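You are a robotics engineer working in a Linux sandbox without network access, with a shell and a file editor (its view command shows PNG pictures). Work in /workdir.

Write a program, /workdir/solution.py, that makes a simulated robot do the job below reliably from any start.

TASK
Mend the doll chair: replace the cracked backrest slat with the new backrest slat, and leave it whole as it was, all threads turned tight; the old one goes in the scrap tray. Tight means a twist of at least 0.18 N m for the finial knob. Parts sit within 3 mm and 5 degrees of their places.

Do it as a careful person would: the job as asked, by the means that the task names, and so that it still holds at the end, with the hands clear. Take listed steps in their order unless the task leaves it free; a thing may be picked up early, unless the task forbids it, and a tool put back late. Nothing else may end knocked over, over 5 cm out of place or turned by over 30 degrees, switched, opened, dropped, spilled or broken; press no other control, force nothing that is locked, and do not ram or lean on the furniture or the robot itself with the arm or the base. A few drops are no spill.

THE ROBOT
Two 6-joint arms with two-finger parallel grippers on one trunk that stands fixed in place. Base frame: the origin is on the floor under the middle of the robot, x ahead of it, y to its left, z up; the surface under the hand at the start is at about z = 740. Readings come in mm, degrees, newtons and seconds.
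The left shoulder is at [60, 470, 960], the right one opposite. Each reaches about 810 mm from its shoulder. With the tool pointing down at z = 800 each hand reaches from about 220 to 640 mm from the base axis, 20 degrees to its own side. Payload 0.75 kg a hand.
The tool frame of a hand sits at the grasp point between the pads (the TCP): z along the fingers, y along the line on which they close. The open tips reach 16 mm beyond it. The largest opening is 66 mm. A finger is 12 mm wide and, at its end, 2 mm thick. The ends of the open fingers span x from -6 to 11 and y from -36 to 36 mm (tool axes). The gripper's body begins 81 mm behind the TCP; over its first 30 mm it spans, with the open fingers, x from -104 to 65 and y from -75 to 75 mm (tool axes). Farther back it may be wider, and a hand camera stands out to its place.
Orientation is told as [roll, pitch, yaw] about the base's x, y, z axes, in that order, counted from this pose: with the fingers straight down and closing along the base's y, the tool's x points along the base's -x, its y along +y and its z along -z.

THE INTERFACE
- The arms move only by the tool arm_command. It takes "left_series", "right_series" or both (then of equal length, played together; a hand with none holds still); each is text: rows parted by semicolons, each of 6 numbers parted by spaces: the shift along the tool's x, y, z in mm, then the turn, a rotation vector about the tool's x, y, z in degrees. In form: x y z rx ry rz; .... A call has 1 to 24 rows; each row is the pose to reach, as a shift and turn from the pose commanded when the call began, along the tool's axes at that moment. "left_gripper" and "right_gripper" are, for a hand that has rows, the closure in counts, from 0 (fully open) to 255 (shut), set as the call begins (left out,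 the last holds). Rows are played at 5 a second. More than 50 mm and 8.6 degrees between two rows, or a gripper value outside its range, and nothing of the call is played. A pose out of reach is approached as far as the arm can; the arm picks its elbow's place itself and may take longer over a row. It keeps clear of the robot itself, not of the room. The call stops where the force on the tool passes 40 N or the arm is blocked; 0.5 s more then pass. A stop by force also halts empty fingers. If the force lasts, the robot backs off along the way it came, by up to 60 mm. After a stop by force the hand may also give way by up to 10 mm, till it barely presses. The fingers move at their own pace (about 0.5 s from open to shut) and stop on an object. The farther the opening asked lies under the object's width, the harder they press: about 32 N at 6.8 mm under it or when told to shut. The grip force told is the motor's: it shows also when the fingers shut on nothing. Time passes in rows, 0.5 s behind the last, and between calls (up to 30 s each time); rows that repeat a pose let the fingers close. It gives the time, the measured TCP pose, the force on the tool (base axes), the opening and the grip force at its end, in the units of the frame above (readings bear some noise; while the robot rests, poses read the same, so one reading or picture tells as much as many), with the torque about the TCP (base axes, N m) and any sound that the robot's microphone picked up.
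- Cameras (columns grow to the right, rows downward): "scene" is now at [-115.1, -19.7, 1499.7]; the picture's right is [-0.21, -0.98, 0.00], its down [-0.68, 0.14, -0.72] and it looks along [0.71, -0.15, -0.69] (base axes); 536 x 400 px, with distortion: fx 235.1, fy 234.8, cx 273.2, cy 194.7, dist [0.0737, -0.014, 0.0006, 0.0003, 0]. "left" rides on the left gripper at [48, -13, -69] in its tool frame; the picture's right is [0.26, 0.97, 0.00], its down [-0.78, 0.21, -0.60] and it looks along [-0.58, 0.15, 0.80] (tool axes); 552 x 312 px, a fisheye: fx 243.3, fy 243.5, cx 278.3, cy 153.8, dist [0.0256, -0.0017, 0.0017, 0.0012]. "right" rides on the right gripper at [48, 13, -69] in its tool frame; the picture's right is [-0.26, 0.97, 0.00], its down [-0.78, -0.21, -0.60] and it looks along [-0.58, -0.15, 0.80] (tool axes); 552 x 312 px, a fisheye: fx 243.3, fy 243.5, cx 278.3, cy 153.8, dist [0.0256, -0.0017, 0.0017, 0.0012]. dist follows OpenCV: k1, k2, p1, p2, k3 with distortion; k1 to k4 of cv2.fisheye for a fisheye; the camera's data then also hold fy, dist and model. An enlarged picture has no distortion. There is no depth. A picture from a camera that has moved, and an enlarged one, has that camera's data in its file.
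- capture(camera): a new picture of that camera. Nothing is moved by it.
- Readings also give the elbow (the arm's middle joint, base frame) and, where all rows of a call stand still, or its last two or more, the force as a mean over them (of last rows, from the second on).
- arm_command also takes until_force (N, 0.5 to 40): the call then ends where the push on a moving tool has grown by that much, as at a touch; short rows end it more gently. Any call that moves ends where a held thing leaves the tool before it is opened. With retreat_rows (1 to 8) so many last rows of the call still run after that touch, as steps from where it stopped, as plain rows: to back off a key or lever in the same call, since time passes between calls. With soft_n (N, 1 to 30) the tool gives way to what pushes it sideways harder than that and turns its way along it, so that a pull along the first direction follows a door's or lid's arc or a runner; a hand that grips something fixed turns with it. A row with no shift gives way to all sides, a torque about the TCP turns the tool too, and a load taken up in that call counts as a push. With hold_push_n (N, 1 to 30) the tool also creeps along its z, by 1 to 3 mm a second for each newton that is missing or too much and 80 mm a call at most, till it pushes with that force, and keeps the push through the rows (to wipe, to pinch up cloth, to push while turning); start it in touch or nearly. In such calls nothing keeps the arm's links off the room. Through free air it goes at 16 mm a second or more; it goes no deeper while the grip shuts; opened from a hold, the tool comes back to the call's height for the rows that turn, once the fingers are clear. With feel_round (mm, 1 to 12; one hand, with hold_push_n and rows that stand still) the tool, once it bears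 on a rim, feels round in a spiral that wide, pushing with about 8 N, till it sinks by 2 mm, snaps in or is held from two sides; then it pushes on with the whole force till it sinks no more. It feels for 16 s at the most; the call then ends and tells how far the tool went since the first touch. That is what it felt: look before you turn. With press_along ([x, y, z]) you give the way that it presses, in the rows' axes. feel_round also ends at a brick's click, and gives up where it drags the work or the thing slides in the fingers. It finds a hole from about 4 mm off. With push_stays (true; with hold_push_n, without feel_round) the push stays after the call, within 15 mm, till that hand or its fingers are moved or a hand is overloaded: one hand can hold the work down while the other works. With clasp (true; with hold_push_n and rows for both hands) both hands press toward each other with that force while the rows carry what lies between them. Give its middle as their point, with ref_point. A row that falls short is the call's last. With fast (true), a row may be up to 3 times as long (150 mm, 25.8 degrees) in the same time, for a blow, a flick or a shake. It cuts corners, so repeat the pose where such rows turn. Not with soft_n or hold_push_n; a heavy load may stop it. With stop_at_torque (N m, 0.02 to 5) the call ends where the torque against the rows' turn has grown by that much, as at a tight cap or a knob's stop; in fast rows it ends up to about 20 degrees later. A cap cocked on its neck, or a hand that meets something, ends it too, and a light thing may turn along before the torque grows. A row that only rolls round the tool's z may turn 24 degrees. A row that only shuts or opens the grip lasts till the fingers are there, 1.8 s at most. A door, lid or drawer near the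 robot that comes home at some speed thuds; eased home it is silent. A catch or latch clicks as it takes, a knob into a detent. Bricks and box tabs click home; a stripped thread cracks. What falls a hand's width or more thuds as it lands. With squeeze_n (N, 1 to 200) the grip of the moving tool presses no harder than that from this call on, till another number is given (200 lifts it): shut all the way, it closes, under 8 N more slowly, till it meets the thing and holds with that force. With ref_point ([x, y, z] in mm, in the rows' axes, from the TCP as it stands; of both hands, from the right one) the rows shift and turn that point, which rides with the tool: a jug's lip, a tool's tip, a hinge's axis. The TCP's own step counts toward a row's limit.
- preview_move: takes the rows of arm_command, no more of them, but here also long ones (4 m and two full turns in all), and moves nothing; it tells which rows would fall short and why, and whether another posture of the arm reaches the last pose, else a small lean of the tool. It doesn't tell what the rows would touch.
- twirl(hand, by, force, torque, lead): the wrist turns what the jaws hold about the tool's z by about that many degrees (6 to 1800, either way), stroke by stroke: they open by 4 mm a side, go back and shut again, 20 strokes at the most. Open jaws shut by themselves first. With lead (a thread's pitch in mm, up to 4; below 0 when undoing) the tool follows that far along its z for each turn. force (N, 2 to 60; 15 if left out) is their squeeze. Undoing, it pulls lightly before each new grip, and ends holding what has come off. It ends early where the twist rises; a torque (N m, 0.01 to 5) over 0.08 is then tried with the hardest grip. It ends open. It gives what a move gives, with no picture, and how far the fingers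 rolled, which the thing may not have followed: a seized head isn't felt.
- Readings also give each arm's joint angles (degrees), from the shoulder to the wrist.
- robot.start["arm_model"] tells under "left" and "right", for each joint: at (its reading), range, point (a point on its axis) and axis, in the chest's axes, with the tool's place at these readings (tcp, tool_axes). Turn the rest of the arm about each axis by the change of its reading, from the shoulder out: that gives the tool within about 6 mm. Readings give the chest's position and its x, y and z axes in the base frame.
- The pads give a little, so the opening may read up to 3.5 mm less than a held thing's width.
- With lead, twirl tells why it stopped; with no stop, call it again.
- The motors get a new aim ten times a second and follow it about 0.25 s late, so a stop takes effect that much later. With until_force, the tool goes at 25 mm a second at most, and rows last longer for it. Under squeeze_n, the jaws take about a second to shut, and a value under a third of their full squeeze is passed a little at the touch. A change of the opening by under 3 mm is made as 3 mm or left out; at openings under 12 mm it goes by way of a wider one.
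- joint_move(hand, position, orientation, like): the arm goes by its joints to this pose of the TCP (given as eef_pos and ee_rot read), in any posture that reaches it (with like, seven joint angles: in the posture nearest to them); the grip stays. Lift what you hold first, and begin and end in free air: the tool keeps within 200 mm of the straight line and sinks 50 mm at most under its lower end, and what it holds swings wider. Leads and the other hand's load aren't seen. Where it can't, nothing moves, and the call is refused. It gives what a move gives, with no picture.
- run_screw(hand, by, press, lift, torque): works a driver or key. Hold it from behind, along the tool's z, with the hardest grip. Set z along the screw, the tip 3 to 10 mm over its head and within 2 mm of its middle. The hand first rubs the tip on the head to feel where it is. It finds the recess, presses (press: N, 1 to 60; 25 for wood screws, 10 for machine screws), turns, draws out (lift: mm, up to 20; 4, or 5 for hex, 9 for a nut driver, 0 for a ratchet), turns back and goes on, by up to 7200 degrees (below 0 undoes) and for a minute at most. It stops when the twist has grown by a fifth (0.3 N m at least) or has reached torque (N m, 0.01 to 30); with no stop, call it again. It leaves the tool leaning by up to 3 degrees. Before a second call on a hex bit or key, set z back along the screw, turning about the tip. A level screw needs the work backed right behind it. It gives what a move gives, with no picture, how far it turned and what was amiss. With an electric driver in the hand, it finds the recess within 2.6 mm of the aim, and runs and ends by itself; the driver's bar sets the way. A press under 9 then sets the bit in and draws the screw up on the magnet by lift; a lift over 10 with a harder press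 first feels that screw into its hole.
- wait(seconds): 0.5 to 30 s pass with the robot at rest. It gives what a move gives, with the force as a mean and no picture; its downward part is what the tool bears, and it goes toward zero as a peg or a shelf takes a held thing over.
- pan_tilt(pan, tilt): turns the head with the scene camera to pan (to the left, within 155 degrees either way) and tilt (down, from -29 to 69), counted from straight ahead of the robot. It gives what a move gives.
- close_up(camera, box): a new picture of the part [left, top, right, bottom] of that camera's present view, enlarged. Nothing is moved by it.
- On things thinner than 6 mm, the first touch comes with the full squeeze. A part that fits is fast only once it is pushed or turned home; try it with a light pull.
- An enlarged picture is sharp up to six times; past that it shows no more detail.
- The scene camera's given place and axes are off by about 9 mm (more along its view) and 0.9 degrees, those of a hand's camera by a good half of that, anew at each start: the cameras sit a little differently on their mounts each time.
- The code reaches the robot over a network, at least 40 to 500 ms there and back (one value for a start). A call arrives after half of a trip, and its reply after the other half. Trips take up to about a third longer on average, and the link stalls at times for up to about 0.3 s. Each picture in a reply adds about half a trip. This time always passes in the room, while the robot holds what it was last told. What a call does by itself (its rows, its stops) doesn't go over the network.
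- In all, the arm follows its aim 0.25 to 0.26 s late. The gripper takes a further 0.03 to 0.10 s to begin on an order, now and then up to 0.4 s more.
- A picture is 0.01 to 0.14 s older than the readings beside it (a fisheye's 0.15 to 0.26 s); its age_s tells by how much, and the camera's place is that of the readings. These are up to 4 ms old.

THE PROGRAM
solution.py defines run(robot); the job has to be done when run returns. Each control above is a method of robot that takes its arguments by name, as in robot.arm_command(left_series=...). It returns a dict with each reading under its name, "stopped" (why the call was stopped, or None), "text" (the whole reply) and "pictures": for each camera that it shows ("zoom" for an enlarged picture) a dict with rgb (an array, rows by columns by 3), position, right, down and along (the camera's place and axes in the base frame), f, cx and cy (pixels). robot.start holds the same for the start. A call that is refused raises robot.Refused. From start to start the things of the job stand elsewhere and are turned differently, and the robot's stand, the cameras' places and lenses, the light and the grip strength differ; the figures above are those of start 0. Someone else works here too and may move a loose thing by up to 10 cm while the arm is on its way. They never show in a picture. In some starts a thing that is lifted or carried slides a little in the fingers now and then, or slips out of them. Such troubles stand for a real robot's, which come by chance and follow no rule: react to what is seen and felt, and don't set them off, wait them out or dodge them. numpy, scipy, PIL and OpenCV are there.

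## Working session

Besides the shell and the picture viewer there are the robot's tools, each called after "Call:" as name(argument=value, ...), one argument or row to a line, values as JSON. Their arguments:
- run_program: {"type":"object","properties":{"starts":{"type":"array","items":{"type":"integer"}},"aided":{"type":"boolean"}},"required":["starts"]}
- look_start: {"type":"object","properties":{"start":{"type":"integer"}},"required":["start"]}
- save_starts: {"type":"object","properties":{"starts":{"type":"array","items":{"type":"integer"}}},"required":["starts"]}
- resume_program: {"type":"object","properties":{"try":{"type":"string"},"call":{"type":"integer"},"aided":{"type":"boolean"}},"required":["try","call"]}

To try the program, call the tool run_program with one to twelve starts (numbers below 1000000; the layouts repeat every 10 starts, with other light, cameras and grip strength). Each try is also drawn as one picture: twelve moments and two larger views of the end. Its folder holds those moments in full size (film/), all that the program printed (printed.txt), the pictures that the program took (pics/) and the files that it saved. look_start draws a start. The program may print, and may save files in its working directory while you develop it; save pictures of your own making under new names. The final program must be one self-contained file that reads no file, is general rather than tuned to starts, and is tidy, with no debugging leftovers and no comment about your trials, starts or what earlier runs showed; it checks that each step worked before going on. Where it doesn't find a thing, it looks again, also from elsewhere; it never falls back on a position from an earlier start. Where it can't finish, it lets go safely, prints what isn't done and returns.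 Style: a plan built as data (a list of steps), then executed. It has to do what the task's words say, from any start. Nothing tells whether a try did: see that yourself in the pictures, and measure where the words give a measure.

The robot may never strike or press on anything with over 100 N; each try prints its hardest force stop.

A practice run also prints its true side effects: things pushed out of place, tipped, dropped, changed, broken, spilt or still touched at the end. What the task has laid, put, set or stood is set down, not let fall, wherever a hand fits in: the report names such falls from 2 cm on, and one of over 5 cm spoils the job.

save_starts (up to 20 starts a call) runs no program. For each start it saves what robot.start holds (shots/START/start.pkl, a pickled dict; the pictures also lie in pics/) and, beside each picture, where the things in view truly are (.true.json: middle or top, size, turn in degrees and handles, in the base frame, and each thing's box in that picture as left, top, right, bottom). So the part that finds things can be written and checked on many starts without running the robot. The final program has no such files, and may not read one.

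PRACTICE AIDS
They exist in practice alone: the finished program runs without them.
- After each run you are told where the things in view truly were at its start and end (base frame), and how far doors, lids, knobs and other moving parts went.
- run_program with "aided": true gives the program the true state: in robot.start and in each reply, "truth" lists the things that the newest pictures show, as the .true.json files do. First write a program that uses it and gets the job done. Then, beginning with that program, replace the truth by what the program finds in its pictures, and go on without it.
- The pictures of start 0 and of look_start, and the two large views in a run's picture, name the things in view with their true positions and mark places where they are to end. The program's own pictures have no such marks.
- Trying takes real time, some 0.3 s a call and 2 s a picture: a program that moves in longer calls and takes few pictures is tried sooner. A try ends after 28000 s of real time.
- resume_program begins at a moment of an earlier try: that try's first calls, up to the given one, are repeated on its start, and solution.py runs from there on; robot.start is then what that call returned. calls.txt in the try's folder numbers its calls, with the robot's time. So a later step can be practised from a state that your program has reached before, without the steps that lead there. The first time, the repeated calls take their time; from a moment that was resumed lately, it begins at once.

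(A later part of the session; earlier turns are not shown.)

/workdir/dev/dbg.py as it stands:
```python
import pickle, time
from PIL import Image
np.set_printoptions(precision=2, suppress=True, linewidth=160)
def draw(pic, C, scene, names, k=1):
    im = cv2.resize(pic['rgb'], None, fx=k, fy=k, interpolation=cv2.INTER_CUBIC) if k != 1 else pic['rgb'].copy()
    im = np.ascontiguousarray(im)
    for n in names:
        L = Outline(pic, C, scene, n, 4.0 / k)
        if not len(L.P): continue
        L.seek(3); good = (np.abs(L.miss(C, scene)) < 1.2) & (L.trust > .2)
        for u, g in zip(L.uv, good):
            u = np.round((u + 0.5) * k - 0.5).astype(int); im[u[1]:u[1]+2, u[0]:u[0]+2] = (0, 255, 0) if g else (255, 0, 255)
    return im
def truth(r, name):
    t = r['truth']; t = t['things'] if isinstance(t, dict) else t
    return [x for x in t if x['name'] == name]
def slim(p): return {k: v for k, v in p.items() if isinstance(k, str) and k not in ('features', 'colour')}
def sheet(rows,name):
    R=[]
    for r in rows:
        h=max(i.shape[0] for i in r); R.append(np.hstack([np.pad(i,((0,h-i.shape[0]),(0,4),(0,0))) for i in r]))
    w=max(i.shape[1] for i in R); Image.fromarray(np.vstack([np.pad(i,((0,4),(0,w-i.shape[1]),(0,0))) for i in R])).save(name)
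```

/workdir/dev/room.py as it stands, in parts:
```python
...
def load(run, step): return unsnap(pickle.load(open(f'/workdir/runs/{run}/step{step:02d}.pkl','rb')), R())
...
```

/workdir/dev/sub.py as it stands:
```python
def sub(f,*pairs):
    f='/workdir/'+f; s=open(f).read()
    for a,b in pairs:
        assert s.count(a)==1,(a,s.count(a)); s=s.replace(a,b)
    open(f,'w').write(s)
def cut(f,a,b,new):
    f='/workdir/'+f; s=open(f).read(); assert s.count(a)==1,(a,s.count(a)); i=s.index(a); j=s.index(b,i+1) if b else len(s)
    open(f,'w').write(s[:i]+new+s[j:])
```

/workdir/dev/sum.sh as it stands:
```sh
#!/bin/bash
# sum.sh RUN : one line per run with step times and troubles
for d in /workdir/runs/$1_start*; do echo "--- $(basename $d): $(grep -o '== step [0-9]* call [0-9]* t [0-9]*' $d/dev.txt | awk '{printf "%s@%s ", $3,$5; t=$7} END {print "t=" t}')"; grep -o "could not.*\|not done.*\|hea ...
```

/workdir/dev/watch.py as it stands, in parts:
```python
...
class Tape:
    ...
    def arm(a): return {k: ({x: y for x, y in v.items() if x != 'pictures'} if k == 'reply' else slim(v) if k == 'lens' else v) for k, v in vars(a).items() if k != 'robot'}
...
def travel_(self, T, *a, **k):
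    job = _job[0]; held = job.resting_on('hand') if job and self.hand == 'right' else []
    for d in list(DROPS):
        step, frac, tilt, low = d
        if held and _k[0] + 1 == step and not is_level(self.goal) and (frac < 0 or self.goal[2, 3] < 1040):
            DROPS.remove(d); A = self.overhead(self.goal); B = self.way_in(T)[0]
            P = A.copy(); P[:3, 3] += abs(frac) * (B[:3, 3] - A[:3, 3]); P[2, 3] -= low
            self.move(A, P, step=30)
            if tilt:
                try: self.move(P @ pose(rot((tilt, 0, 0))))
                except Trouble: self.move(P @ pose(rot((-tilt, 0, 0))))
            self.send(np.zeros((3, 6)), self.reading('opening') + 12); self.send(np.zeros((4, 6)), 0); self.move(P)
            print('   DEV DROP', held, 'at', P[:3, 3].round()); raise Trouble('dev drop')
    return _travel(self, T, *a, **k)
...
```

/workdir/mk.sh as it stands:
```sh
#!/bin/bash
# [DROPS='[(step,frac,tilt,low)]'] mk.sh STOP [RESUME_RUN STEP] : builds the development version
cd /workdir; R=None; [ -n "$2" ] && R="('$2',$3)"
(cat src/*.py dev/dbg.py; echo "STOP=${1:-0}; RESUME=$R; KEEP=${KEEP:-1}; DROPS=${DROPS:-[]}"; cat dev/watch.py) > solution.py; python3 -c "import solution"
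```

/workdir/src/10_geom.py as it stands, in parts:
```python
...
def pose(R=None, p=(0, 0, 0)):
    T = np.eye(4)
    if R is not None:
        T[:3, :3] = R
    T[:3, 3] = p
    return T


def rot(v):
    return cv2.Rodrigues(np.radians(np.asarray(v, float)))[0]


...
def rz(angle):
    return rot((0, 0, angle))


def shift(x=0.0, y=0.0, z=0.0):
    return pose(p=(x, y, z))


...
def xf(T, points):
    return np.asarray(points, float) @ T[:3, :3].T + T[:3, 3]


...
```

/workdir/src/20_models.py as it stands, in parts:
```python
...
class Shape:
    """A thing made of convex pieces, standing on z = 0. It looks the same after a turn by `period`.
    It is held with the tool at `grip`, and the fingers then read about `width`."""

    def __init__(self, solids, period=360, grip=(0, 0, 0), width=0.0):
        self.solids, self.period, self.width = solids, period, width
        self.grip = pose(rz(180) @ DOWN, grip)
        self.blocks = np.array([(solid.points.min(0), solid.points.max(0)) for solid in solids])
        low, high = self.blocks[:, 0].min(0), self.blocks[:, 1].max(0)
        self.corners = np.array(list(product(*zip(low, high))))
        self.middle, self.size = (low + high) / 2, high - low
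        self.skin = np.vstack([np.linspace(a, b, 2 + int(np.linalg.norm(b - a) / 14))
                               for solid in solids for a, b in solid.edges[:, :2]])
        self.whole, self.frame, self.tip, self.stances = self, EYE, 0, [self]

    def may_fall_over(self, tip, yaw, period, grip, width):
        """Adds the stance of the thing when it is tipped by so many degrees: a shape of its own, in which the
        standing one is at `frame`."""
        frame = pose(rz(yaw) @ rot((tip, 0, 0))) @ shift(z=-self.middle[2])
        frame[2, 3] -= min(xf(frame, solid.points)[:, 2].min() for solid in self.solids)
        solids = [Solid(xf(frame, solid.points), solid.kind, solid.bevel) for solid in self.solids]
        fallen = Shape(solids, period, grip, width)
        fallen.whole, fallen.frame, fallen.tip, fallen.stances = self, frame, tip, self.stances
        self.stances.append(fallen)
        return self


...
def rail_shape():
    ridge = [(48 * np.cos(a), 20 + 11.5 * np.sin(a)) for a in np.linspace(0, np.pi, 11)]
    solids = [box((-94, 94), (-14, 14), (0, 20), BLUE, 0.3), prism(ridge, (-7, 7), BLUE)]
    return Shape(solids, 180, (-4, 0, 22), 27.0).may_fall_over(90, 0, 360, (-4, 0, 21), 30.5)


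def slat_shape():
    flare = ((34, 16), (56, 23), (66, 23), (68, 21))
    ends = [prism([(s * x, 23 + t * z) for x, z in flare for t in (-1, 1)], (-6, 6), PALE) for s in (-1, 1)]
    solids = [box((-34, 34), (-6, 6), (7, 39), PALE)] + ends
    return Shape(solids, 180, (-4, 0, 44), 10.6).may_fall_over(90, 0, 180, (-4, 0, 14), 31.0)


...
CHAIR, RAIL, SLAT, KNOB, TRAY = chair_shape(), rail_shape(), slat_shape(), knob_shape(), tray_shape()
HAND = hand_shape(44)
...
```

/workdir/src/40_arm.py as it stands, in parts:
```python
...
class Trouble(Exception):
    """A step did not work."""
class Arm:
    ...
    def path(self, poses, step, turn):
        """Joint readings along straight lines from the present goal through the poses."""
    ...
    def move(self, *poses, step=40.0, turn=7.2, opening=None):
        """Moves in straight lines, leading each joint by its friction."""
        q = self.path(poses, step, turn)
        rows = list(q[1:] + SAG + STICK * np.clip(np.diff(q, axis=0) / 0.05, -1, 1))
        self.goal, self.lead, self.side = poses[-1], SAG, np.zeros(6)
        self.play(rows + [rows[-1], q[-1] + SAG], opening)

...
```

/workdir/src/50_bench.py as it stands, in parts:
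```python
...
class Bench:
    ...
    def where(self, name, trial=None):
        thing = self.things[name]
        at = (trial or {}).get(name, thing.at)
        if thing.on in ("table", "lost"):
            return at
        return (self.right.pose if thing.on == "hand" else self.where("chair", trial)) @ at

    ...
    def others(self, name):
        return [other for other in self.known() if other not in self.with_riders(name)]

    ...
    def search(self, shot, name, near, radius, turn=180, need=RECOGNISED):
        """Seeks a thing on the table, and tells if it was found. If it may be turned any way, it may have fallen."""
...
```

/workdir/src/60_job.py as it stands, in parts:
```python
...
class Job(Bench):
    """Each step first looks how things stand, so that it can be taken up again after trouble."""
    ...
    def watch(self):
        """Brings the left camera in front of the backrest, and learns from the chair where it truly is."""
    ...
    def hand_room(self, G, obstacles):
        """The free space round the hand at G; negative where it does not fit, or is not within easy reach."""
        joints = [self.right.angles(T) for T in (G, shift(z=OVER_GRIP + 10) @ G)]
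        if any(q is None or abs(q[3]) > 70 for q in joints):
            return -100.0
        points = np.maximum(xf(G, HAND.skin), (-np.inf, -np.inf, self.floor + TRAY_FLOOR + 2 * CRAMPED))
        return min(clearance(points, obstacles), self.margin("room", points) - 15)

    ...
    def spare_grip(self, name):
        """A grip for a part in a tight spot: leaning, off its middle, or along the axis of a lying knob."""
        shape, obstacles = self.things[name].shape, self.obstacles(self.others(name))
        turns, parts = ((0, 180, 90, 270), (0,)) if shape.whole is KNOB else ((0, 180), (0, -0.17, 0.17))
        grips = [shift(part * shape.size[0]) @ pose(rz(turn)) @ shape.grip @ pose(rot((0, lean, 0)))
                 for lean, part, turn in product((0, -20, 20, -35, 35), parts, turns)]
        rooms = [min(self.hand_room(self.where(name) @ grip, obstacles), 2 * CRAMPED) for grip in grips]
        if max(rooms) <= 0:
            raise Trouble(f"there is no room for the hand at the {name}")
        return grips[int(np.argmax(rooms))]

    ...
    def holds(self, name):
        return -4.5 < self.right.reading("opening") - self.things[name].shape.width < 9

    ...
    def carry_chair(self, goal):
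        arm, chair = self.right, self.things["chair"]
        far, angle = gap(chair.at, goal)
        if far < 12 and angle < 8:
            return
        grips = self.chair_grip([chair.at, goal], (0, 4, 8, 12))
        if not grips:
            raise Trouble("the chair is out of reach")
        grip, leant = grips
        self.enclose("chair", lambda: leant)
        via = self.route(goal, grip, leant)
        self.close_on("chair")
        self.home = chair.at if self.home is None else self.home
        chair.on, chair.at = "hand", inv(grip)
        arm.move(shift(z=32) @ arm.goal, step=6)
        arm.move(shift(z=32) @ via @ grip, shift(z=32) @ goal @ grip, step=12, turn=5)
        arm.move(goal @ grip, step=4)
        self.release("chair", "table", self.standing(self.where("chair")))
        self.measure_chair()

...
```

```bash
cd /workdir && cat > dev/room2.py <<'E'
import sys; sys.path.insert(0,'/workdir/dev')
from room import *
import room
V = sys.argv[1]
def spare_grip(self, name):
    shape, obstacles = self.things[name].shape, self.obstacles(self.others(name))
    knob = shape.whole is KNOB
    turns = ((0, 180, 90, 270) + ((45,135,225,315) if 'k' in V and shape is KNOB else ())) if knob else (0, 180)
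    parts = (0,) if knob else (0, -0.17, 0.17) + ((-0.36, 0.36) if 'p' in V else ())
    leans = (0, -20, 20, -35, 35) + ((-50, 50) if 'l' in V else ())
    best = -np.inf; reach = 0
    for lean, part, turn in product(leans, parts, turns):
        G = self.where(name) @ shift(part * shape.size[0]) @ pose(rz(turn)) @ shape.grip @ pose(rot((0, lean, 0)))
        if xf(G, HAND.skin)[:, 2].min() < self.floor - 3: continue
        r = self.hand_room(G, obstacles)
        if r > 0: return G
    raise Trouble('x')
Job.spare_grip = spare_grip
if __name__ == '__main__':
    jobs = [(f'050_start{80+k%10}', n, st, k) for n, st in (('rail',0),('rail',1),('sound slat',0),('sound slat',1),('left knob',0),('left knob',1)) for k in range(60)]
    res = Pool(2).map(one, jobs)
    print(V, [sum(r[2]=='none' for r in res if r[:2]==key) for key in dict.fromkeys(r[:2] for r in res)])
E
for v in x p l pl plk; do OMP_NUM_THREADS=1 python3 dev/room2.py $v; done
```

```text
x [17, 18, 14, 27, 10, 16]
p [11, 12, 6, 11, 10, 16]
l [17, 18, 14, 27, 9, 16]
pl [11, 12, 6, 11, 9, 16]
plk [11, 12, 6, 11, 4, 16]
```

```bash
cd /workdir && python3 - <<'E'
exec(open('dev/sub.py').read())
sub('src/20_models.py',
 ('''    It is held with the tool at `grip`, and the fingers then read about `width`."""

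    def __init__(self, solids, period=360, grip=(0, 0, 0), width=0.0):
        self.solids, self.period, self.width = solids, period, width
''','''    It is held with the tool at `grip`, or up to `span` from there along it, and the fingers read about `width`."""

    def __init__(self, solids, period=360, grip=(0, 0, 0), width=0.0, span=0.0):
        self.solids, self.period, self.width, self.span = solids, period, width, span
'''),
 ('def may_fall_over(self, tip, yaw, period, grip, width):','def may_fall_over(self, tip, yaw, period, grip, width, span=0.0):'),
 ('fallen = Shape(solids, period, grip, width)','fallen = Shape(solids, period, grip, width, span)'),
 ('Shape(solids, 180, (-4, 0, 22), 27.0).may_fall_over(90, 0, 360, (-4, 0, 21), 30.5)','Shape(solids, 180, (-4, 0, 22), 27.0, 66).may_fall_over(90, 0, 360, (-4, 0, 21), 30.5, 34)'),
 ('Shape(solids, 180, (-4, 0, 44), 10.6).may_fall_over(90, 0, 180, (-4, 0, 14), 31.0)','Shape(solids, 180, (-4, 0, 44), 10.6, 50).may_fall_over(90, 0, 180, (-4, 0, 14), 31.0, 38)'))
cut('src/60_job.py','        """A grip for a part in a tight spot','        rooms = [min(self.hand_room(self.where(name) @ grip',
'''        """A grip for a part in a tight spot: leaning, off its middle, or round a knob from another side."""
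        shape, obstacles = self.things[name].shape, self.obstacles(self.others(name))
        spots = [(part * shape.span, 0) for part in (0, -0.5, 0.5, -1, 1)]
        if shape.whole is KNOB:
            spots = [(0, turn) for turn in (0, 90, 45, 135)]
        grips = [shift(along) @ pose(rz(turn + back)) @ shape.grip @ pose(rot((0, lean, 0)))
                 for (along, turn), lean, back in product(spots, (0, -20, 20, -35, 35), (0, 180))]
''')
sub('src/60_job.py',
 ('''        arm.move(goal @ grip, step=4)
''','''        if not self.holds("chair"):
            raise Trouble("the chair has slid in the fingers")
        arm.move(goal @ grip, step=4)
'''))
E
KEEP=0 ./mk.sh 0; awk 'length>120' src/*.py; OMP_NUM_THREADS=1 python3 dev/room.py
```

```text
25.19374108314514
('rail', 0) {'plain': 14, 'spare': 36, 'none': 10} (41,42,30) (26,48,166) (-74,63,17) (32,37,63) (115,120,88) (13,23,74) (40,30,35) (-32,56,22) (121,18,77) (41,67,16)
('rail', 1) {'plain': 9, 'spare': 35, 'none': 16} (41,42,30) (-74,63,17) (32,37,63) (115,120,88) (37,54,19) (38,87,60) (13,23,74) (-51,59,42) (40,30,35) (59,48,59) (-32,56,22) (121,18,77) (-39,74,30) (41,67,16) (15,45,16
('sound slat', 0) {'plain': 18, 'spare': 37, 'none': 5} (-23,23,0) (-32,56,22) (121,18,77) (-85,29,168) (-49,33,9)
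('sound slat', 1) {'plain': 11, 'spare': 33, 'none': 16} (41,42,30) (-6,29,100) (32,37,63) (115,120,88) (37,54,19) (-40,36,154) (13,23,74) (7,59,41) (-9,60,141) (40,30,35) (59,48,59) (121,18,77) (67,49,158) (1,75,62) (31,16,99)
('left knob', 0) {'plain': 15, 'spare': 41, 'none': 4} (104,29,36) (-40,34,47) (-40,10,84) (59,48,59)
('left knob', 1) {'plain': 11, 'spare': 42, 'none': 7} (41,42,30) (104,29,36) (-40,34,47) (-40,10,84) (59,48,59) (-17,78,162) (-96,58,157)
```

```bash
cd /workdir && python3 - <<'E'
exec(open('dev/sub.py').read())
sub('dev/watch.py', ("        step, frac, tilt, low = d\n", """        step, frac, tilt, low = d
        if frac == 'r':
            rng = np.random.default_rng(int(abs(self.zero).sum() * 1000) + step); frac, tilt = -rng.uniform(0.1, 0.55), 0
"""))
E
KEEP=0 DROPS='[(6,"r",0,0),(8,"r",0,0),(9,"r",0,0),(10,"r",0,0),(11,"r",0,0)]' ./mk.sh 11 && echo ok
```

```text
ok
```

Call:
run_program(
  starts=[80,81,82,83,85,86,88,89],
)

```text
start 80: the program ran to its end; ended at 722 s after 369 calls; force stops 0; side effects: none; picture: runs/051_start80/film.png
truly, at the start (base frame, mm): doll chair middle [397.0, -81.0, 864.0], turned -111.0 degrees; backrest slat middle [297.0, -301.0, 763.0], turned -79.0 degrees; backrest slat middle [457.0, -104.0, 937.0], turned -111.0 degrees; crest rail middle [457.0, -104.0, 977.0], turned -111.0 degrees; finial knob middle [483.0, -33.0, 998.0], turned -111.0 degrees; finial knob middle [430.0, -174.0, 998.0], turned -111.0 degrees; cracked backrest slat middle [457.0, -104.0, 891.0], turned -111.0 degrees; doll scrap top [522.0, -321.0, 744.0], turned -97.0 degrees; long spacer middle [346.0, 444.0, 750.0], turned 1.0 degrees; long spacer middle [348.0, 373.0, 750.0], turned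 -180.0 degrees; short spacer middle [322.0, 302.0, 750.0], turned 0.0 degrees; scrap tray middle [522.0, -321.0, 755.0], turned -97.0 degrees; long spacer middle [482.0, 443.0, 750.0], turned 179.0 degrees
truly, at the end (base frame, mm): doll chair middle [399.0, -92.0, 864.0], turned 165.0 degrees; backrest slat middle [270.0, -307.0, 746.0], turned -73.0 degrees; backrest slat middle [373.0, -223.0, 763.0], turned 164.0 degrees; crest rail middle [535.0, -508.0, 756.0], turned 90.0 degrees; finial knob middle [334.0, -541.0, 753.0], turned 90.0 degrees; finial knob middle [394.0, -483.0, 757.0], turned 112.0 degrees; cracked backrest slat middle [382.0, -154.0, 891.0], turned 165.0 degrees; doll scrap top [525.0, -328.0, 744.0], turned -95.0 degrees; long spacer middle [348.0, 373.0, 750.0], turned -180.0 degrees; short spacer middle [322.0, 302.0, 750.0], turned 0.0 degrees; long spacer middle [346.0, 444.0, 750.0], turned 1.0 degrees; scrap tray middle [525.0, -328.0, 755.0], turned -95.0 degrees; short spacer middle [414.0, 301.0, 750.0], turned 2.0 degrees; long spacer middle [484.0, 372.0, 750.0], turned -1.0 degrees; long spacer middle [482.0, 443.0, 750.0], turned 179.0 degrees; short spacer middle [506.0, 302.0, 750.0], turned -1.0 degrees
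steps 9

start 81: the program ran to its end; ended at 1052 s after 357 calls; force stops 0; side effects: none; picture: runs/051_start81/film.png
truly, at the start (base frame, mm): doll chair middle [382.0, -89.0, 864.0], turned -58.0 degrees; backrest slat middle [338.0, -323.0, 763.0], turned -64.0 degrees; backrest slat middle [437.0, -56.0, 937.0], turned -58.0 degrees; crest rail middle [437.0, -56.0, 977.0], turned -58.0 degrees; finial knob middle [397.0, 8.0, 998.0], turned -58.0 degrees; finial knob middle [476.0, -120.0, 998.0], turned -58.0 degrees; cracked backrest slat middle [437.0, -56.0, 891.0], turned -58.0 degrees; doll scrap top [503.0, -326.0, 744.0], turned -82.0 degrees; long spacer middle [346.0, 444.0, 750.0], turned 1.0 degrees; long spacer middle [348.0, 373.0, 750.0], turned -180.0 degrees; scrap tray middle [503.0, -326.0, 755.0], turned -82.0 degrees; short spacer middle [322.0, 302.0, 750.0], turned 0.0 degrees; long spacer middle [482.0, 443.0, 750.0], turned 179.0 degrees
truly, at the end (base frame, mm): doll chair middle [394.0, -78.0, 864.0], turned 166.0 degrees; backrest slat middle [338.0, -323.0, 763.0], turned -64.0 degrees; backrest slat middle [378.0, -140.0, 937.0], turned 166.0 degrees; crest rail middle [379.0, -140.0, 977.0], turned 166.0 degrees; finial knob middle [307.0, -551.0, 757.0], turned 158.0 degrees; finial knob middle [771.0, -71.0, 753.0], turned -4.0 degrees; cracked backrest slat middle [378.0, -140.0, 891.0], turned 166.0 degrees; doll scrap top [503.0, -326.0, 744.0], turned -82.0 degrees; scrap tray middle [503.0, -326.0, 755.0], turned -82.0 degrees; long spacer middle [348.0, 373.0, 750.0], turned -180.0 degrees; short spacer middle [322.0, 302.0, 750.0], turned 0.0 degrees; long spacer middle [346.0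, 444.0, 750.0], turned 1.0 degrees; short spacer middle [414.0, 301.0, 750.0], turned 2.0 degrees; long spacer middle [484.0, 372.0, 750.0], turned -1.0 degrees; long spacer middle [482.0, 443.0, 750.0], turned 179.0 degrees; short spacer middle [506.0, 302.0, 750.0], turned -1.0 degrees
steps 7

start 82: the program ran to its end; ended at 876 s after 427 calls; force stops 0; side effects: doll upper on the floor; picture: runs/051_start82/film.png
truly, at the start (base frame, mm): doll chair middle [387.0, -103.0, 864.0], turned -80.0 degrees; backrest slat middle [318.0, -327.0, 763.0], turned -103.0 degrees; backrest slat middle [450.0, -92.0, 937.0], turned -80.0 degrees; crest rail middle [450.0, -92.0, 977.0], turned -80.0 degrees; finial knob middle [437.0, -18.0, 998.0], turned -80.0 degrees; finial knob middle [463.0, -166.0, 998.0], turned -80.0 degrees; cracked backrest slat middle [450.0, -92.0, 891.0], turned -80.0 degrees; doll scrap top [478.0, -355.0, 744.0], turned -55.0 degrees; long spacer middle [346.0, 444.0, 750.0], turned 1.0 degrees; scrap tray middle [478.0, -355.0, 755.0], turned -55.0 degrees; long spacer middle [348.0, 373.0, 750.0], turned -180.0 degrees; short spacer middle [322.0, 302.0, 750.0], turned 0.0 degrees; long spacer middle [482.0, 443.0, 750.0], turned 179.0 degrees
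truly, at the end (base frame, mm): doll chair middle [397.0, -68.0, 864.0], turned 165.0 degrees; backrest slat middle [290.0, -320.0, 746.0], turned -103.0 degrees; backrest slat middle [18.0, -275.0, 35.0], turned 124.0 degrees; crest rail middle [558.0, -537.0, 756.0], turned -179.0 degrees; finial knob middle [571.0, -464.0, 757.0], turned 159.0 degrees; finial knob middle [346.0, -468.0, 757.0], turned 113.0 degrees; cracked backrest slat middle [380.0, -130.0, 891.0], turned 165.0 degrees; doll scrap top [478.0, -355.0, 744.0], turned -55.0 degrees; scrap tray middle [478.0, -355.0, 755.0], turned -55.0 degrees; long spacer middle [348.0, 373.0, 750.0], turned -180.0 degrees; short spacer middle [322.0, 302.0, 750.0], turned 0.0 degrees; long spacer middle [346.0, 444.0, 750.0], turned 1.0 degrees; short spacer middle [414.0, 301.0, 750.0], turned 2.0 degrees; long spacer middle [484.0, 372.0, 750.0], turned -1.0 degrees; long spacer middle [482.0, 443.0, 750.0], turned 179.0 degrees; short spacer middle [506.0, 302.0, 750.0], turned -1.0 degrees
steps 9

start 83: the program ran to its end; ended at 752 s after 261 calls; force stops 0; side effects: doll finial0 on the floor; picture: runs/051_start83/film.png
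truly, at the start (base frame, mm): doll chair middle [361.0, -61.0, 864.0], turned -87.0 degrees; backrest slat middle [361.0, -267.0, 763.0], turned -55.0 degrees; backrest slat middle [425.0, -58.0, 937.0], turned -87.0 degrees; crest rail middle [425.0, -58.0, 977.0], turned -87.0 degrees; finial knob middle [421.0, 17.0, 998.0], turned -87.0 degrees; finial knob middle [429.0, -133.0, 998.0], turned -87.0 degrees; cracked backrest slat middle [425.0, -58.0, 891.0], turned -87.0 degrees; doll scrap top [537.0, -359.0, 744.0], turned -124.0 degrees; long spacer middle [346.0, 444.0, 750.0], turned 1.0 degrees; long spacer middle [348.0, 373.0, 750.0], turned -180.0 degrees; short spacer middle [322.0, 302.0, 750.0], turned 0.0 degrees; long spacer middle [482.0, 443.0, 750.0], turned 179.0 degrees
truly, at the end (base frame, mm): doll chair middle [392.0, -76.0, 864.0], turned 167.0 degrees; backrest slat middle [361.0, -267.0, 763.0], turned -55.0 degrees; backrest slat middle [377.0, -138.0, 937.0], turned 166.0 degrees; crest rail middle [378.0, -138.0, 977.0], turned 167.0 degrees; finial knob middle [-356.0, -467.0, 17.0], turned 12.0 degrees; finial knob middle [305.0, -121.0, 998.0], turned 167.0 degrees; cracked backrest slat middle [377.0, -138.0, 891.0], turned 166.0 degrees; doll scrap top [537.0, -359.0, 744.0], turned -124.0 degrees; scrap tray middle [537.0, -359.0, 755.0], turned -124.0 degrees; long spacer middle [348.0, 373.0, 750.0], turned -180.0 degrees; short spacer middle [322.0, 302.0, 750.0], turned 0.0 degrees; long spacer middle [346.0, 444.0, 750.0], turned 1.0 degrees; short spacer middle [414.0, 301.0, 750.0], turned 2.0 degrees; long spacer middle [484.0, 372.0, 750.0], turned -1.0 degrees; long spacer middle [482.0, 443.0, 750.0], turned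 179.0 degrees; short spacer middle [506.0, 302.0, 750.0], turned -1.0 degrees
steps 5

start 85: the program ran to its end; ended at 831 s after 415 calls; force stops 0; side effects: none; picture: runs/051_start85/film.png
truly, at the start (base frame, mm): doll chair middle [420.0, -95.0, 864.0], turned -89.0 degrees; backrest slat middle [308.0, -325.0, 763.0], turned -85.0 degrees; backrest slat middle [484.0, -94.0, 937.0], turned -89.0 degrees; crest rail middle [484.0, -94.0, 977.0], turned -89.0 degrees; finial knob middle [482.0, -19.0, 998.0], turned -89.0 degrees; finial knob middle [485.0, -169.0, 998.0], turned -89.0 degrees; cracked backrest slat middle [484.0, -94.0, 891.0], turned -89.0 degrees; doll scrap top [530.0, -344.0, 744.0], turned -107.0 degrees; long spacer middle [346.0, 444.0, 750.0], turned 1.0 degrees; long spacer middle [348.0, 373.0, 750.0], turned -180.0 degrees; short spacer middle [322.0, 302.0, 750.0], turned 0.0 degrees; long spacer middle [482.0, 443.0, 750.0], turned 179.0 degrees; scrap tray middle [530.0, -344.0, 755.0], turned -107.0 degrees
truly, at the end (base frame, mm): doll chair middle [413.0, -96.0, 864.0], turned 165.0 degrees; backrest slat middle [308.0, -325.0, 763.0], turned -85.0 degrees; backrest slat middle [391.0, -210.0, 763.0], turned 165.0 degrees; crest rail middle [580.0, -537.0, 756.0], turned 179.0 degrees; finial knob middle [523.0, -459.0, 757.0], turned -114.0 degrees; finial knob middle [461.0, -475.0, 757.0], turned 110.0 degrees; cracked backrest slat middle [398.0, -159.0, 891.0], turned 165.0 degrees; doll scrap top [530.0, -344.0, 744.0], turned -107.0 degrees; long spacer middle [348.0, 373.0, 750.0], turned -180.0 degrees; short spacer middle [322.0, 302.0, 750.0], turned 0.0 degrees;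 long spacer middle [346.0, 444.0, 750.0], turned 1.0 degrees; scrap tray middle [530.0, -344.0, 755.0], turned -107.0 degrees; short spacer middle [414.0, 301.0, 750.0], turned 2.0 degrees; long spacer middle [484.0, 372.0, 750.0], turned -1.0 degrees; long spacer middle [482.0, 443.0, 750.0], turned 179.0 degrees; short spacer middle [506.0, 302.0, 750.0], turned -1.0 degrees
steps 9

start 86: the program ran to its end; ended at 370 s after 168 calls; force stops 0; side effects: none; picture: runs/051_start86/film.png
truly, at the start (base frame, mm): doll chair middle [360.0, -76.0, 864.0], turned -98.0 degrees; backrest slat middle [296.0, -308.0, 763.0], turned -70.0 degrees; backrest slat middle [423.0, -85.0, 937.0], turned -98.0 degrees; crest rail middle [423.0, -85.0, 977.0], turned -98.0 degrees; finial knob middle [434.0, -11.0, 998.0], turned -98.0 degrees; finial knob middle [413.0, -159.0, 998.0], turned -98.0 degrees; cracked backrest slat middle [423.0, -85.0, 891.0], turned -98.0 degrees; doll scrap top [481.0, -325.0, 744.0], turned -71.0 degrees; long spacer middle [346.0, 444.0, 750.0], turned 1.0 degrees; long spacer middle [348.0, 373.0, 750.0], turned -180.0 degrees; scrap tray middle [481.0, -325.0, 755.0], turned -71.0 degrees; short spacer middle [322.0, 302.0, 750.0], turned 0.0 degrees; long spacer middle [482.0, 443.0, 750.0], turned 179.0 degrees
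truly, at the end (base frame, mm): doll chair middle [414.0, -103.0, 864.0], turned 163.0 degrees; backrest slat middle [296.0, -308.0, 763.0], turned -70.0 degrees; backrest slat middle [395.0, -164.0, 937.0], turned 163.0 degrees; crest rail middle [396.0, -164.0, 977.0], turned 163.0 degrees; finial knob middle [426.0, -312.0, 757.0], turned -64.0 degrees; finial knob middle [324.0, -143.0, 998.0], turned 163.0 degrees; cracked backrest slat middle [395.0, -164.0, 891.0], turned 163.0 degrees; doll scrap top [480.0, -325.0, 744.0], turned -71.0 degrees; long spacer middle [348.0, 373.0, 750.0], turned -180.0 degrees; scrap tray middle [480.0, -325.0, 755.0], turned -71.0 degrees; short spacer middle [322.0, 302.0, 750.0], turned 0.0 degrees; long spacer middle [346.0, 444.0, 750.0], turned 1.0 degrees; short spacer middle [414.0, 301.0, 750.0], turned 2.0 degrees; long spacer middle [484.0, 372.0, 750.0], turned -1.0 degrees; long spacer middle [482.0, 443.0, 750.0], turned 179.0 degrees; short spacer middle [506.0, 302.0, 750.0], turned -1.0 degrees
steps 5

start 88: the program ran to its end; ended at 871 s after 422 calls; force stops 0; side effects: none; picture: runs/051_start88/film.png
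truly, at the start (base frame, mm): doll chair middle [412.0, -93.0, 864.0], turned -107.0 degrees; backrest slat middle [309.0, -315.0, 763.0], turned -96.0 degrees; backrest slat middle [474.0, -112.0, 937.0], turned -107.0 degrees; crest rail middle [474.0, -112.0, 977.0], turned -107.0 degrees; finial knob middle [495.0, -40.0, 998.0], turned -107.0 degrees; finial knob middle [452.0, -183.0, 998.0], turned -107.0 degrees; cracked backrest slat middle [474.0, -112.0, 891.0], turned -107.0 degrees; doll scrap top [477.0, -303.0, 744.0], turned -98.0 degrees; long spacer middle [346.0, 444.0, 750.0], turned 1.0 degrees; long spacer middle [482.0, 443.0, 750.0], turned 179.0 degrees; long spacer middle [348.0, 373.0, 750.0], turned -180.0 degrees; long spacer middle [484.0, 372.0, 750.0], turned -1.0 degrees; short spacer middle [414.0, 301.0, 750.0], turned 2.0 degrees; short spacer middle [322.0, 302.0, 750.0], turned 0.0 degrees; seat slat middle [382.0, 666.0, 750.0], turned -90.0 degrees; short spacer middle [594.0, 443.0, 750.0], turned 0.0 degrees
truly, at the end (base frame, mm): doll chair middle [393.0, -87.0, 864.0], turned 166.0 degrees; backrest slat middle [523.0, -476.0, 763.0], turned 180.0 degrees; backrest slat middle [377.0, -149.0, 937.0], turned 165.0 degrees; crest rail middle [412.0, -535.0, 756.0], turned -179.0 degrees; finial knob middle [341.0, -266.0, 757.0], turned 78.0 degrees; finial knob middle [297.0, -311.0, 757.0], turned 112.0 degrees; cracked backrest slat middle [377.0, -149.0, 891.0], turned 165.0 degrees; doll scrap top [331.0, -448.0, 744.0], turned -95.0 degrees; scrap tray middle [331.0, -448.0, 755.0], turned -95.0 degrees; long spacer middle [348.0, 373.0, 750.0], turned -180.0 degrees; short spacer middle [322.0, 302.0,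 750.0], turned 0.0 degrees; long spacer middle [346.0, 444.0, 750.0], turned 1.0 degrees; short spacer middle [414.0, 301.0, 750.0], turned 2.0 degrees; long spacer middle [484.0, 372.0, 750.0], turned -1.0 degrees; long spacer middle [482.0, 443.0, 750.0], turned 179.0 degrees; short spacer middle [506.0, 302.0, 750.0], turned -1.0 degrees
steps 8

start 89: the program ran to its end; ended at 697 s after 303 calls; force stops 0; side effects: none; picture: runs/051_start89/film.png
truly, at the start (base frame, mm): doll chair middle [365.0, -66.0, 864.0], turned -80.0 degrees; backrest slat middle [305.0, -254.0, 763.0], turned -104.0 degrees; backrest slat middle [428.0, -56.0, 937.0], turned -80.0 degrees; crest rail middle [428.0, -56.0, 977.0], turned -80.0 degrees; finial knob middle [415.0, 18.0, 998.0], turned -80.0 degrees; finial knob middle [440.0, -130.0, 998.0], turned -80.0 degrees; cracked backrest slat middle [428.0, -56.0, 891.0], turned -80.0 degrees; doll scrap top [486.0, -326.0, 744.0], turned -95.0 degrees; long spacer middle [346.0, 444.0, 750.0], turned 1.0 degrees; long spacer middle [348.0, 373.0, 750.0], turned -180.0 degrees; scrap tray middle [486.0, -326.0, 755.0], turned -95.0 degrees; short spacer middle [322.0, 302.0, 750.0], turned 0.0 degrees; long spacer middle [482.0, 443.0, 750.0], turned 179.0 degrees
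truly, at the end (base frame, mm): doll chair middle [424.0, -107.0, 864.0], turned 163.0 degrees; backrest slat middle [305.0, -254.0, 763.0], turned -104.0 degrees; backrest slat middle [405.0, -168.0, 937.0], turned 163.0 degrees; crest rail middle [406.0, -168.0, 977.0], turned 163.0 degrees; finial knob middle [354.0, -537.0, 753.0], turned -93.0 degrees; finial knob middle [289.0, -514.0, 753.0], turned -44.0 degrees; cracked backrest slat middle [405.0, -168.0, 891.0], turned 162.0 degrees; doll scrap top [486.0, -327.0, 744.0], turned -95.0 degrees; scrap tray middle [486.0, -327.0, 755.0], turned -95.0 degrees; long spacer middle [348.0, 373.0, 750.0], turned -180.0 degrees; short spacer middle [322.0, 302.0, 750.0], turned 0.0 degrees; long spacer middle [346.0, 444.0, 750.0], turned 1.0 degrees; short spacer middle [414.0, 301.0, 750.0], turned 2.0 degrees; long spacer middle [484.0, 372.0, 750.0], turned -1.0 degrees; long spacer middle [482.0, 443.0, 750.0], turned 179.0 degrees; short spacer middle [506.0, 302.0, 750.0], turned -1.0 degrees
steps 7
```

```bash
cd /workdir && dev/sum.sh 051 | sed -E 's/^(--- [^:]*):.* ([0-9]+@[0-9]+ t=.*)/\1 \2/' | grep -v "thud\|dev drop"
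```

```text
--- 051_start80 9@296 t=606
could not lay the sound slat aside: there is no room for the hand at the sound slat
could not lay the sound slat aside: there is no room for the hand at the sound slat
could not lay the sound slat aside: there is no room for the hand at the sound slat
could not lay the sound slat aside: there is no room for the hand at the sound slat
could not lay the sound slat aside: there is no room for the hand at the sound slat
not done: lay the sound slat aside
not done: put the cracked slat in the scrap tray
not done: fit the new slat
not done: put the sound slat back
not done: put the rail back
not done: put the right knob back
not done: tighten the right knob
not done: put the left knob back
not done: tighten the left knob
not done: put the chair back where it stood
not done: clear the hands
--- 051_start81 7@170 t=338
could not lay the right knob aside: the right knob is nowhere to be seen
could not lay the right knob aside: the right knob is nowhere to be seen
could not lay the right knob aside: the right knob is nowhere to be seen
could not lay the right knob aside: the right knob is nowhere to be seen
could not lay the right knob aside: the right knob is nowhere to be seen
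not done: lay the right knob aside
not done: lay the rail aside
not done: lay the sound slat aside
not done: put the cracked slat in the scrap tray
not done: fit the new slat
not done: put the sound slat back
not done: put the rail back
not done: put the right knob back
not done: tighten the right knob
not done: put the left knob back
not done: tighten the left knob
not done: put the chair back where it stood
not done: clear the hands
--- 051_start82 9@324 t=667
could not lay the sound slat aside: the new slat is not where it should be
could not lay the sound slat aside: the new slat is not where it should be
could not lay the sound slat aside: the new slat is not where it should be
could not lay the sound slat aside: the new slat is not where it should be
could not lay the sound slat aside: the new slat is not where it should be
not done: lay the sound slat aside
not done: put the cracked slat in the scrap tray
not done: fit the new slat
not done: put the sound slat back
not done: put the rail back
not done: put the right knob back
not done: tighten the right knob
not done: put the left knob back
not done: tighten the left knob
not done: put the chair back where it stood
not done: clear the hands
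--- 051_start83 5@84 t=167
could not lay the left knob aside: the left knob is nowhere to be seen
could not lay the left knob aside: the left knob is nowhere to be seen
could not lay the left knob aside: the left knob is nowhere to be seen
could not lay the left knob aside: the left knob is nowhere to be seen
could not lay the left knob aside: the left knob is nowhere to be seen
not done: lay the left knob aside
not done: unscrew the right knob
not done: lay the right knob aside
not done: lay the rail aside
not done: lay the sound slat aside
not done: put the cracked slat in the scrap tray
not done: fit the new slat
not done: put the sound slat back
not done: put the rail back
not done: put the right knob back
not done: tighten the right knob
not done: put the left knob back
not done: tighten the left knob
not done: put the chair back where it stood
not done: clear the hands
--- 051_start85 9@341 t=710
could not lay the sound slat aside: there is no room for the hand at the sound slat
could not lay the sound slat aside: there is no room for the hand at the sound slat
could not lay the sound slat aside: there is no room for the hand at the sound slat
could not lay the sound slat aside: there is no room for the hand at the sound slat
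could not lay the sound slat aside: there is no room for the hand at the sound slat
not done: lay the sound slat aside
not done: put the cracked slat in the scrap tray
not done: fit the new slat
not done: put the sound slat back
not done: put the rail back
not done: put the right knob back
not done: tighten the right knob
not done: put the left knob back
not done: tighten the left knob
not done: put the chair back where it stood
not done: clear the hands
--- 051_start86 5@81 t=175
could not lay the left knob aside: the left knob is not where it should be
could not lay the left knob aside: the left knob is not where it should be
could not lay the left knob aside: the left knob is not where it should be
could not lay the left knob aside: the left knob is not where it should be
could not lay the left knob aside: the left knob is not where it should be
not done: lay the left knob aside
not done: unscrew the right knob
not done: lay the right knob aside
not done: lay the rail aside
not done: lay the sound slat aside
not done: put the cracked slat in the scrap tray
not done: fit the new slat
not done: put the sound slat back
not done: put the rail back
not done: put the right knob back
not done: tighten the right knob
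not done: put the left knob back
not done: tighten the left knob
not done: put the chair back where it stood
not done: clear the hands
--- 051_start88 8@258 t=522
could not lay the rail aside: the rail is not where it should be
could not lay the rail aside: the rail is not where it should be
could not lay the rail aside: the rail is not where it should be
STOP stopped in row 14 (right hand): the arm was blocked (hand on somethin
could not lay the rail aside: the right arm was stopped: stopped in row 14 (right hand): the arm was blocked (hand on something outside); th
could not see how things stand: the rail is not where it should be
could not lay the rail aside: the rail has left the fingers
not done: lay the rail aside
not done: lay the sound slat aside
not done: put the cracked slat in the scrap tray
not done: fit the new slat
not done: put the sound slat back
not done: put the rail back
not done: put the right knob back
not done: tighten the right knob
not done: put the left knob back
not done: tighten the left knob
not done: put the chair back where it stood
not done: clear the hands
--- 051_start89 7@198 t=463
STOP stopped in row 8 (right hand): the held thing left the tool; the comm
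could not lay the right knob aside: the right arm was stopped: stopped in row 8 (right hand): the held thing left the tool; the commanded po
could not lay the right knob aside: the right arm does not reach over [ 283. -502.  801.]
could not see how things stand: the right arm does not reach over [ 266. -518. 1062.]
could not lay the right knob aside: the right arm does not reach over [ 283. -502.  801.]
could not lay the right knob aside: the right arm does not reach over [ 283. -502.  801.]
could not lay the right knob aside: the right arm does not reach over [ 283. -502.  801.]
not done: lay the right knob aside
not done: lay the rail aside
not done: lay the sound slat aside
not done: put the cracked slat in the scrap tray
not done: fit the new slat
not done: put the sound slat back
not done: put the rail back
not done: put the right knob back
not done: tighten the right knob
not done: put the left knob back
not done: tighten the left knob
not done: put the chair back where it stood
not done: clear the hands
```

```bash
cd /workdir && python3 - <<'E'
import pickle, glob, re, numpy as np
n=0
for d in sorted(glob.glob('/workdir/runs/0[2-5]*_start*')):
    if not re.search(r'/(02[0-9]|034|035|046|050|051)_', d): continue
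    try: log = pickle.load(open(d+'/log.pkl','rb'))
    except Exception: continue
    n+=1
    for i,(k,name,kw,r) in enumerate(log):
        if r.get('stopped') and 'left the tool' in r['stopped']:
            prev=[x[3] for x in log[:i] if 'right_eef_pos' in x[3]][-1]
            print(d[-11:], k, r['stopped'][11:17], 'of', kw['right_series'].count(';')+1, 'from', np.round(prev['right_eef_pos']), 'at', np.round(r['right_eef_pos']), 'width', prev['right_opening'])
print(n)
E
```

```text
025_start22 72 row 7  of 7 from [ 448. -151. 1017.] at [ 440. -142. 1017.] width 38.3
025_start23 146 row 8  of 8 from [ 374. -464. 1079.] at [ 556. -557. 1057.] width 27.1
028_start25 181 row 13 of 24 from [ 402. -155.  955.] at [ 402. -155. 1004.] width 10.9
034_start34 432 row 10 of 24 from [ 336. -538.  789.] at [ 332. -540. 1034.] width 24.7
034_start45 234 row 9  of 24 from [ 309. -312.  809.] at [ 311. -320. 1046.] width 10.8
035_start56 188 row 7  of 10 from [ 524. -455. 1056.] at [ 523. -452.  881.] width 10.8
035_start56 338 row 9  of 9 from [ 520. -520.  764.] at [ 520. -522.  784.] width 27.2
035_start58 337 row 9  of 24 from [ 387. -501.  790.] at [ 387. -501. 1037.] width 24.8
046_start68 345 row 5  of 24 from [ 387. -546.  789.] at [ 386. -545.  932.] width 24.7
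046_start69 360 row 8  of 24 from [ 402. -489.  789.] at [ 400. -496. 1007.] width 24.8
050_start91 348 row 13 of 24 from [ 394. -543.  790.] at [ 405. -446. 1056.] width 24.6
051_start89 237 row 8  of 11 from [ 349. -468. 1064.] at [ 354. -465.  858.] width 24.7
76
```

```bash
cd /workdir && grep -n -A14 "DEV DROP" runs/051_start86/dev.txt | cut -c1-170 | head -18; echo; grep -A22 "DEV DROP \['rail" runs/051_start88/dev.txt | cut -c1-170; echo;  grep -A14 "DEV DROP \['sound" runs/051_start82/dev.txt | cut -c1-170
```

```text
37:   DEV DROP ['left knob'] at [ 391. -359. 1060.]
38-could not lay the left knob aside: dev drop
39-    sight left 0.89
40-  v016 c100 t210 look FAIL | chair r22/22,s128/132,l93/108 d[0.5 -1.9 -0.3 0.  0. -0. ] | left knob r9/82,s1/30,l4/45 d[1.2 -1.4 6.2 0.1 0.3 0.2] rel[-73.8 -1.4 247.2 
41-  v017 c104 t210 look FAIL | chair r22/22,s128/132,l95/108 d[0.6 -1.7 -0.3 0.  0.  0. ] | left knob r9/82,s2/30,l4/46 d[1.3 -2.  6.3 0.3 0.4 0.1] rel[-73.7 -2. 247.3  
42-  v018 c106 t220 search15 FAIL | left knob r3/22 d[22.4 15.7 0. -0.  0. -5.8]
43-  v019 c106 t220 search140L128 ok | left knob r33/36 d[-59.8 31.9  0.3 -0.  -0. -77.2]
44-  v020 c109 t230 lookL128 FAIL | left knob r33/74 d[-0.9  1.3  1.4 -0.  -0.1 -11. ]
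45-  v021 c110 t230 search25L90 FAIL | left knob r12/40 d[6.4 -17.9  0.  -0.  -0. -87.7]
46-could not lay the left knob aside: the left knob is not where it should be
47-  v022 c118 t254 search15L128 ok | left knob r36/39 d[-0.4 0.5 0.2 -0.1 -0.1 13.6]
48-  v023 c121 t262 lookL128 FAIL | left knob r19/75 d[0.5 -0.  0.7 0. -0. -1.7]
49-  v024 c122 t262 search25 FAIL | left knob r15/48 d[7.6 -16.  -0.2  0.  -0.  27.7]
50-could not lay the left knob aside: the left knob is not where it should be
51-  v025 c130 t282 search15L128 ok | left knob r33/35 d[0.4 -0.6 0.2 -0. -0. -1.5]

   DEV DROP ['rail'] at [ 397. -268. 1060.]
could not lay the rail aside: dev drop
    sight left 0.86
  v054 c289 t570 look FAIL | chair r73/73,s125/129,l85/111 d[0.8 -0.4 -0.1 -0. -0.1 0. ] | rail r44/185,s27/86,l22/142 d[-0.3 0.3 -6. -0.7 -0.1 -0.1] rel[-0.3  0.3 215.  
  v055 c293 t570 look FAIL | chair r73/73,s125/129,l84/104 d[1.4 -0.4 -0.8 -0.1 -0.1 0.1] | rail r44/179,s34/84,l6/144 d[0.1 0.3 -9.4 -0.3 -0.9 -0. ] rel[0.1  0.3 211.6 -
  v056 c295 t578 search15 FAIL | rail r33/46 d[-41.4 -25.9  0.1 -0.  0.  4.1]
  v057 c295 t578 search140 ok | rail r33/46 d[-41.5 -25.9  0.3 -0.  0.  4.1]
  v058 c299 t591 look ok | rail r88/172 d[2.6 0.7 -0.  0.1 -0.  0.3]
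  v059 c300 t591 search25 FAIL | rail r39/77 d[-0.2 -0.1 -0.1 -0.1 0. -0.1]
     settle 2 [-0.4 -0.2  1.   0.  -0.1 -0.3];     sink [-0.2 -0.   0.8  0.1  0.  -0.3] F [0.9, 0.1, 2.2]
  v060 c311 t624 look ok | rail r88/141,s29/80 d[2.6  1.9  9.1  0.1 -15.8 -0.3]
     settle 3 [ 0.   0.7 -0.1  0.  -0.1  0.1];     sink [ 1.6  1.6  7.1  0.4 -0.5 -0.2] F [-6.7, -2.4, 29.9]
  v061 c318 t639 look FAIL | rail r85/196 d[-0.  0.1 0. -0. -0.  0.2]
  v062 c319 t639 search25 FAIL | rail r48/106 d[-13.7  0.5  0.  -0.  0.  0.1]
could not lay the rail aside: the rail is not where it should be
  v063 c327 t660 search15 FAIL | rail r40/79 d[4.  1.9 0. -0.  0.  0.2]
  v064 c327 t660 search140L90 ok | rail r51/80 d[3.  1.3 -0.2  0.  0.1 179.9]
  v065 c330 t667 lookL90 FAIL | rail r101/213 d[1.4 1.  0.1 -0. -0. -0. ]
  v066 c331 t667 search25L90 FAIL | rail r60/124 d[9.6 2.5 0.2 -0. -0. -0.2]
could not lay the rail aside: the rail is not where it should be
  v067 c339 t685 search15L90 FAIL | rail r47/79 d[5.  2.3 0.  0.  0. -0.2]
  v068 c339 t685 search140 ok | rail r48/79 d[5.5 3.4 0.7 -0.4 -0.  0.8]
  v069 c343 t698 look FAIL | rail r89/191 d[-0. -0.  0.1 0.  0. -0.9]

   DEV DROP ['sound slat'] at [ 379. -323. 1060.]
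could not lay the sound slat aside: dev drop
    sight left 0.9
  v061 c355 t721 look FAIL | chair r128/137,s185/206,l103/131 d[2.8 0.3 0.3 0. -0.2 -0. ] | sound slat r55/112,s13/39,l1/50 d[-1.4  0.2 -13.8  3.3  0.1 -0.1] rel[-1.4  0.
  v062 c359 t721 look FAIL | chair r125/136,s186/206,l103/131 d[3.8 -0.2 -0. -0. -0.3 0. ] | sound slat r54/110,s13/40,l1/50 d[0.  0.3 -13.1  3.4  0.2 -0.1] rel[0.  0.3 1
  v063 c361 t730 search15 FAIL | sound slat r12/56 d[25.4 -31.1  0.  0.  -0.  2. ]
  v064 c361 t730 search140L90 ok | sound slat r67/70 d[73.  30.4 -0.3  0.1 -0.1 -88.5]
  v065 c361 t730 search15 FAIL | new slat r18/25 d[-9.4 -22.3  0.1 -0.1 -0.  0.5]
  v066 c361 t730 search40 FAIL | new slat r18/25 d[-9.4 -22.3  0.1 -0.1 -0.  0.5]
  v067 c364 t740 look FAIL | new slat r5/164 d[2.2 -0. -0. -0. -0.  1.4]
  v068 c365 t740 search25 FAIL | new slat r14/46 d[-19.6 -18.1  0.1 -0.1 -0.  -4.3]
could not lay the sound slat aside: the new slat is not where it should be
  v069 c373 t761 search15L90 ok | sound slat r66/71 d[1.3 -0.2 0.4 0.1 -0.2 -0. ]
  v070 c377 t771 look FAIL | new slat r11/172 d[-13.8 -0.6  0.1  0.  0.  1.5]
  v071 c378 t771 search25 FAIL | new slat r14/47 d[-20.2 -18.4  0.1 -0.  -0.  -3.8]
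```

```bash
cd /workdir && python3 - <<'E'
from PIL import Image
L=[('86',19),('86',20),('88',57),('88',58),('82',64),('82',67)]
ims=[Image.open(f'runs/051_start{s}/v{k:03d}.jpg').convert('RGB') for s,k in L]
ims=[i.resize((int(i.width*420/i.height),420)) for i in ims]
S=Image.new('RGB',(1300,843)); x=y=0
for k,i in enumerate(ims):
    if k==3: x=0;y=423
    S.paste(i,(x,y)); x+=i.width+3
S.save('pics/s.png')
E
```

```text
(no output)
```

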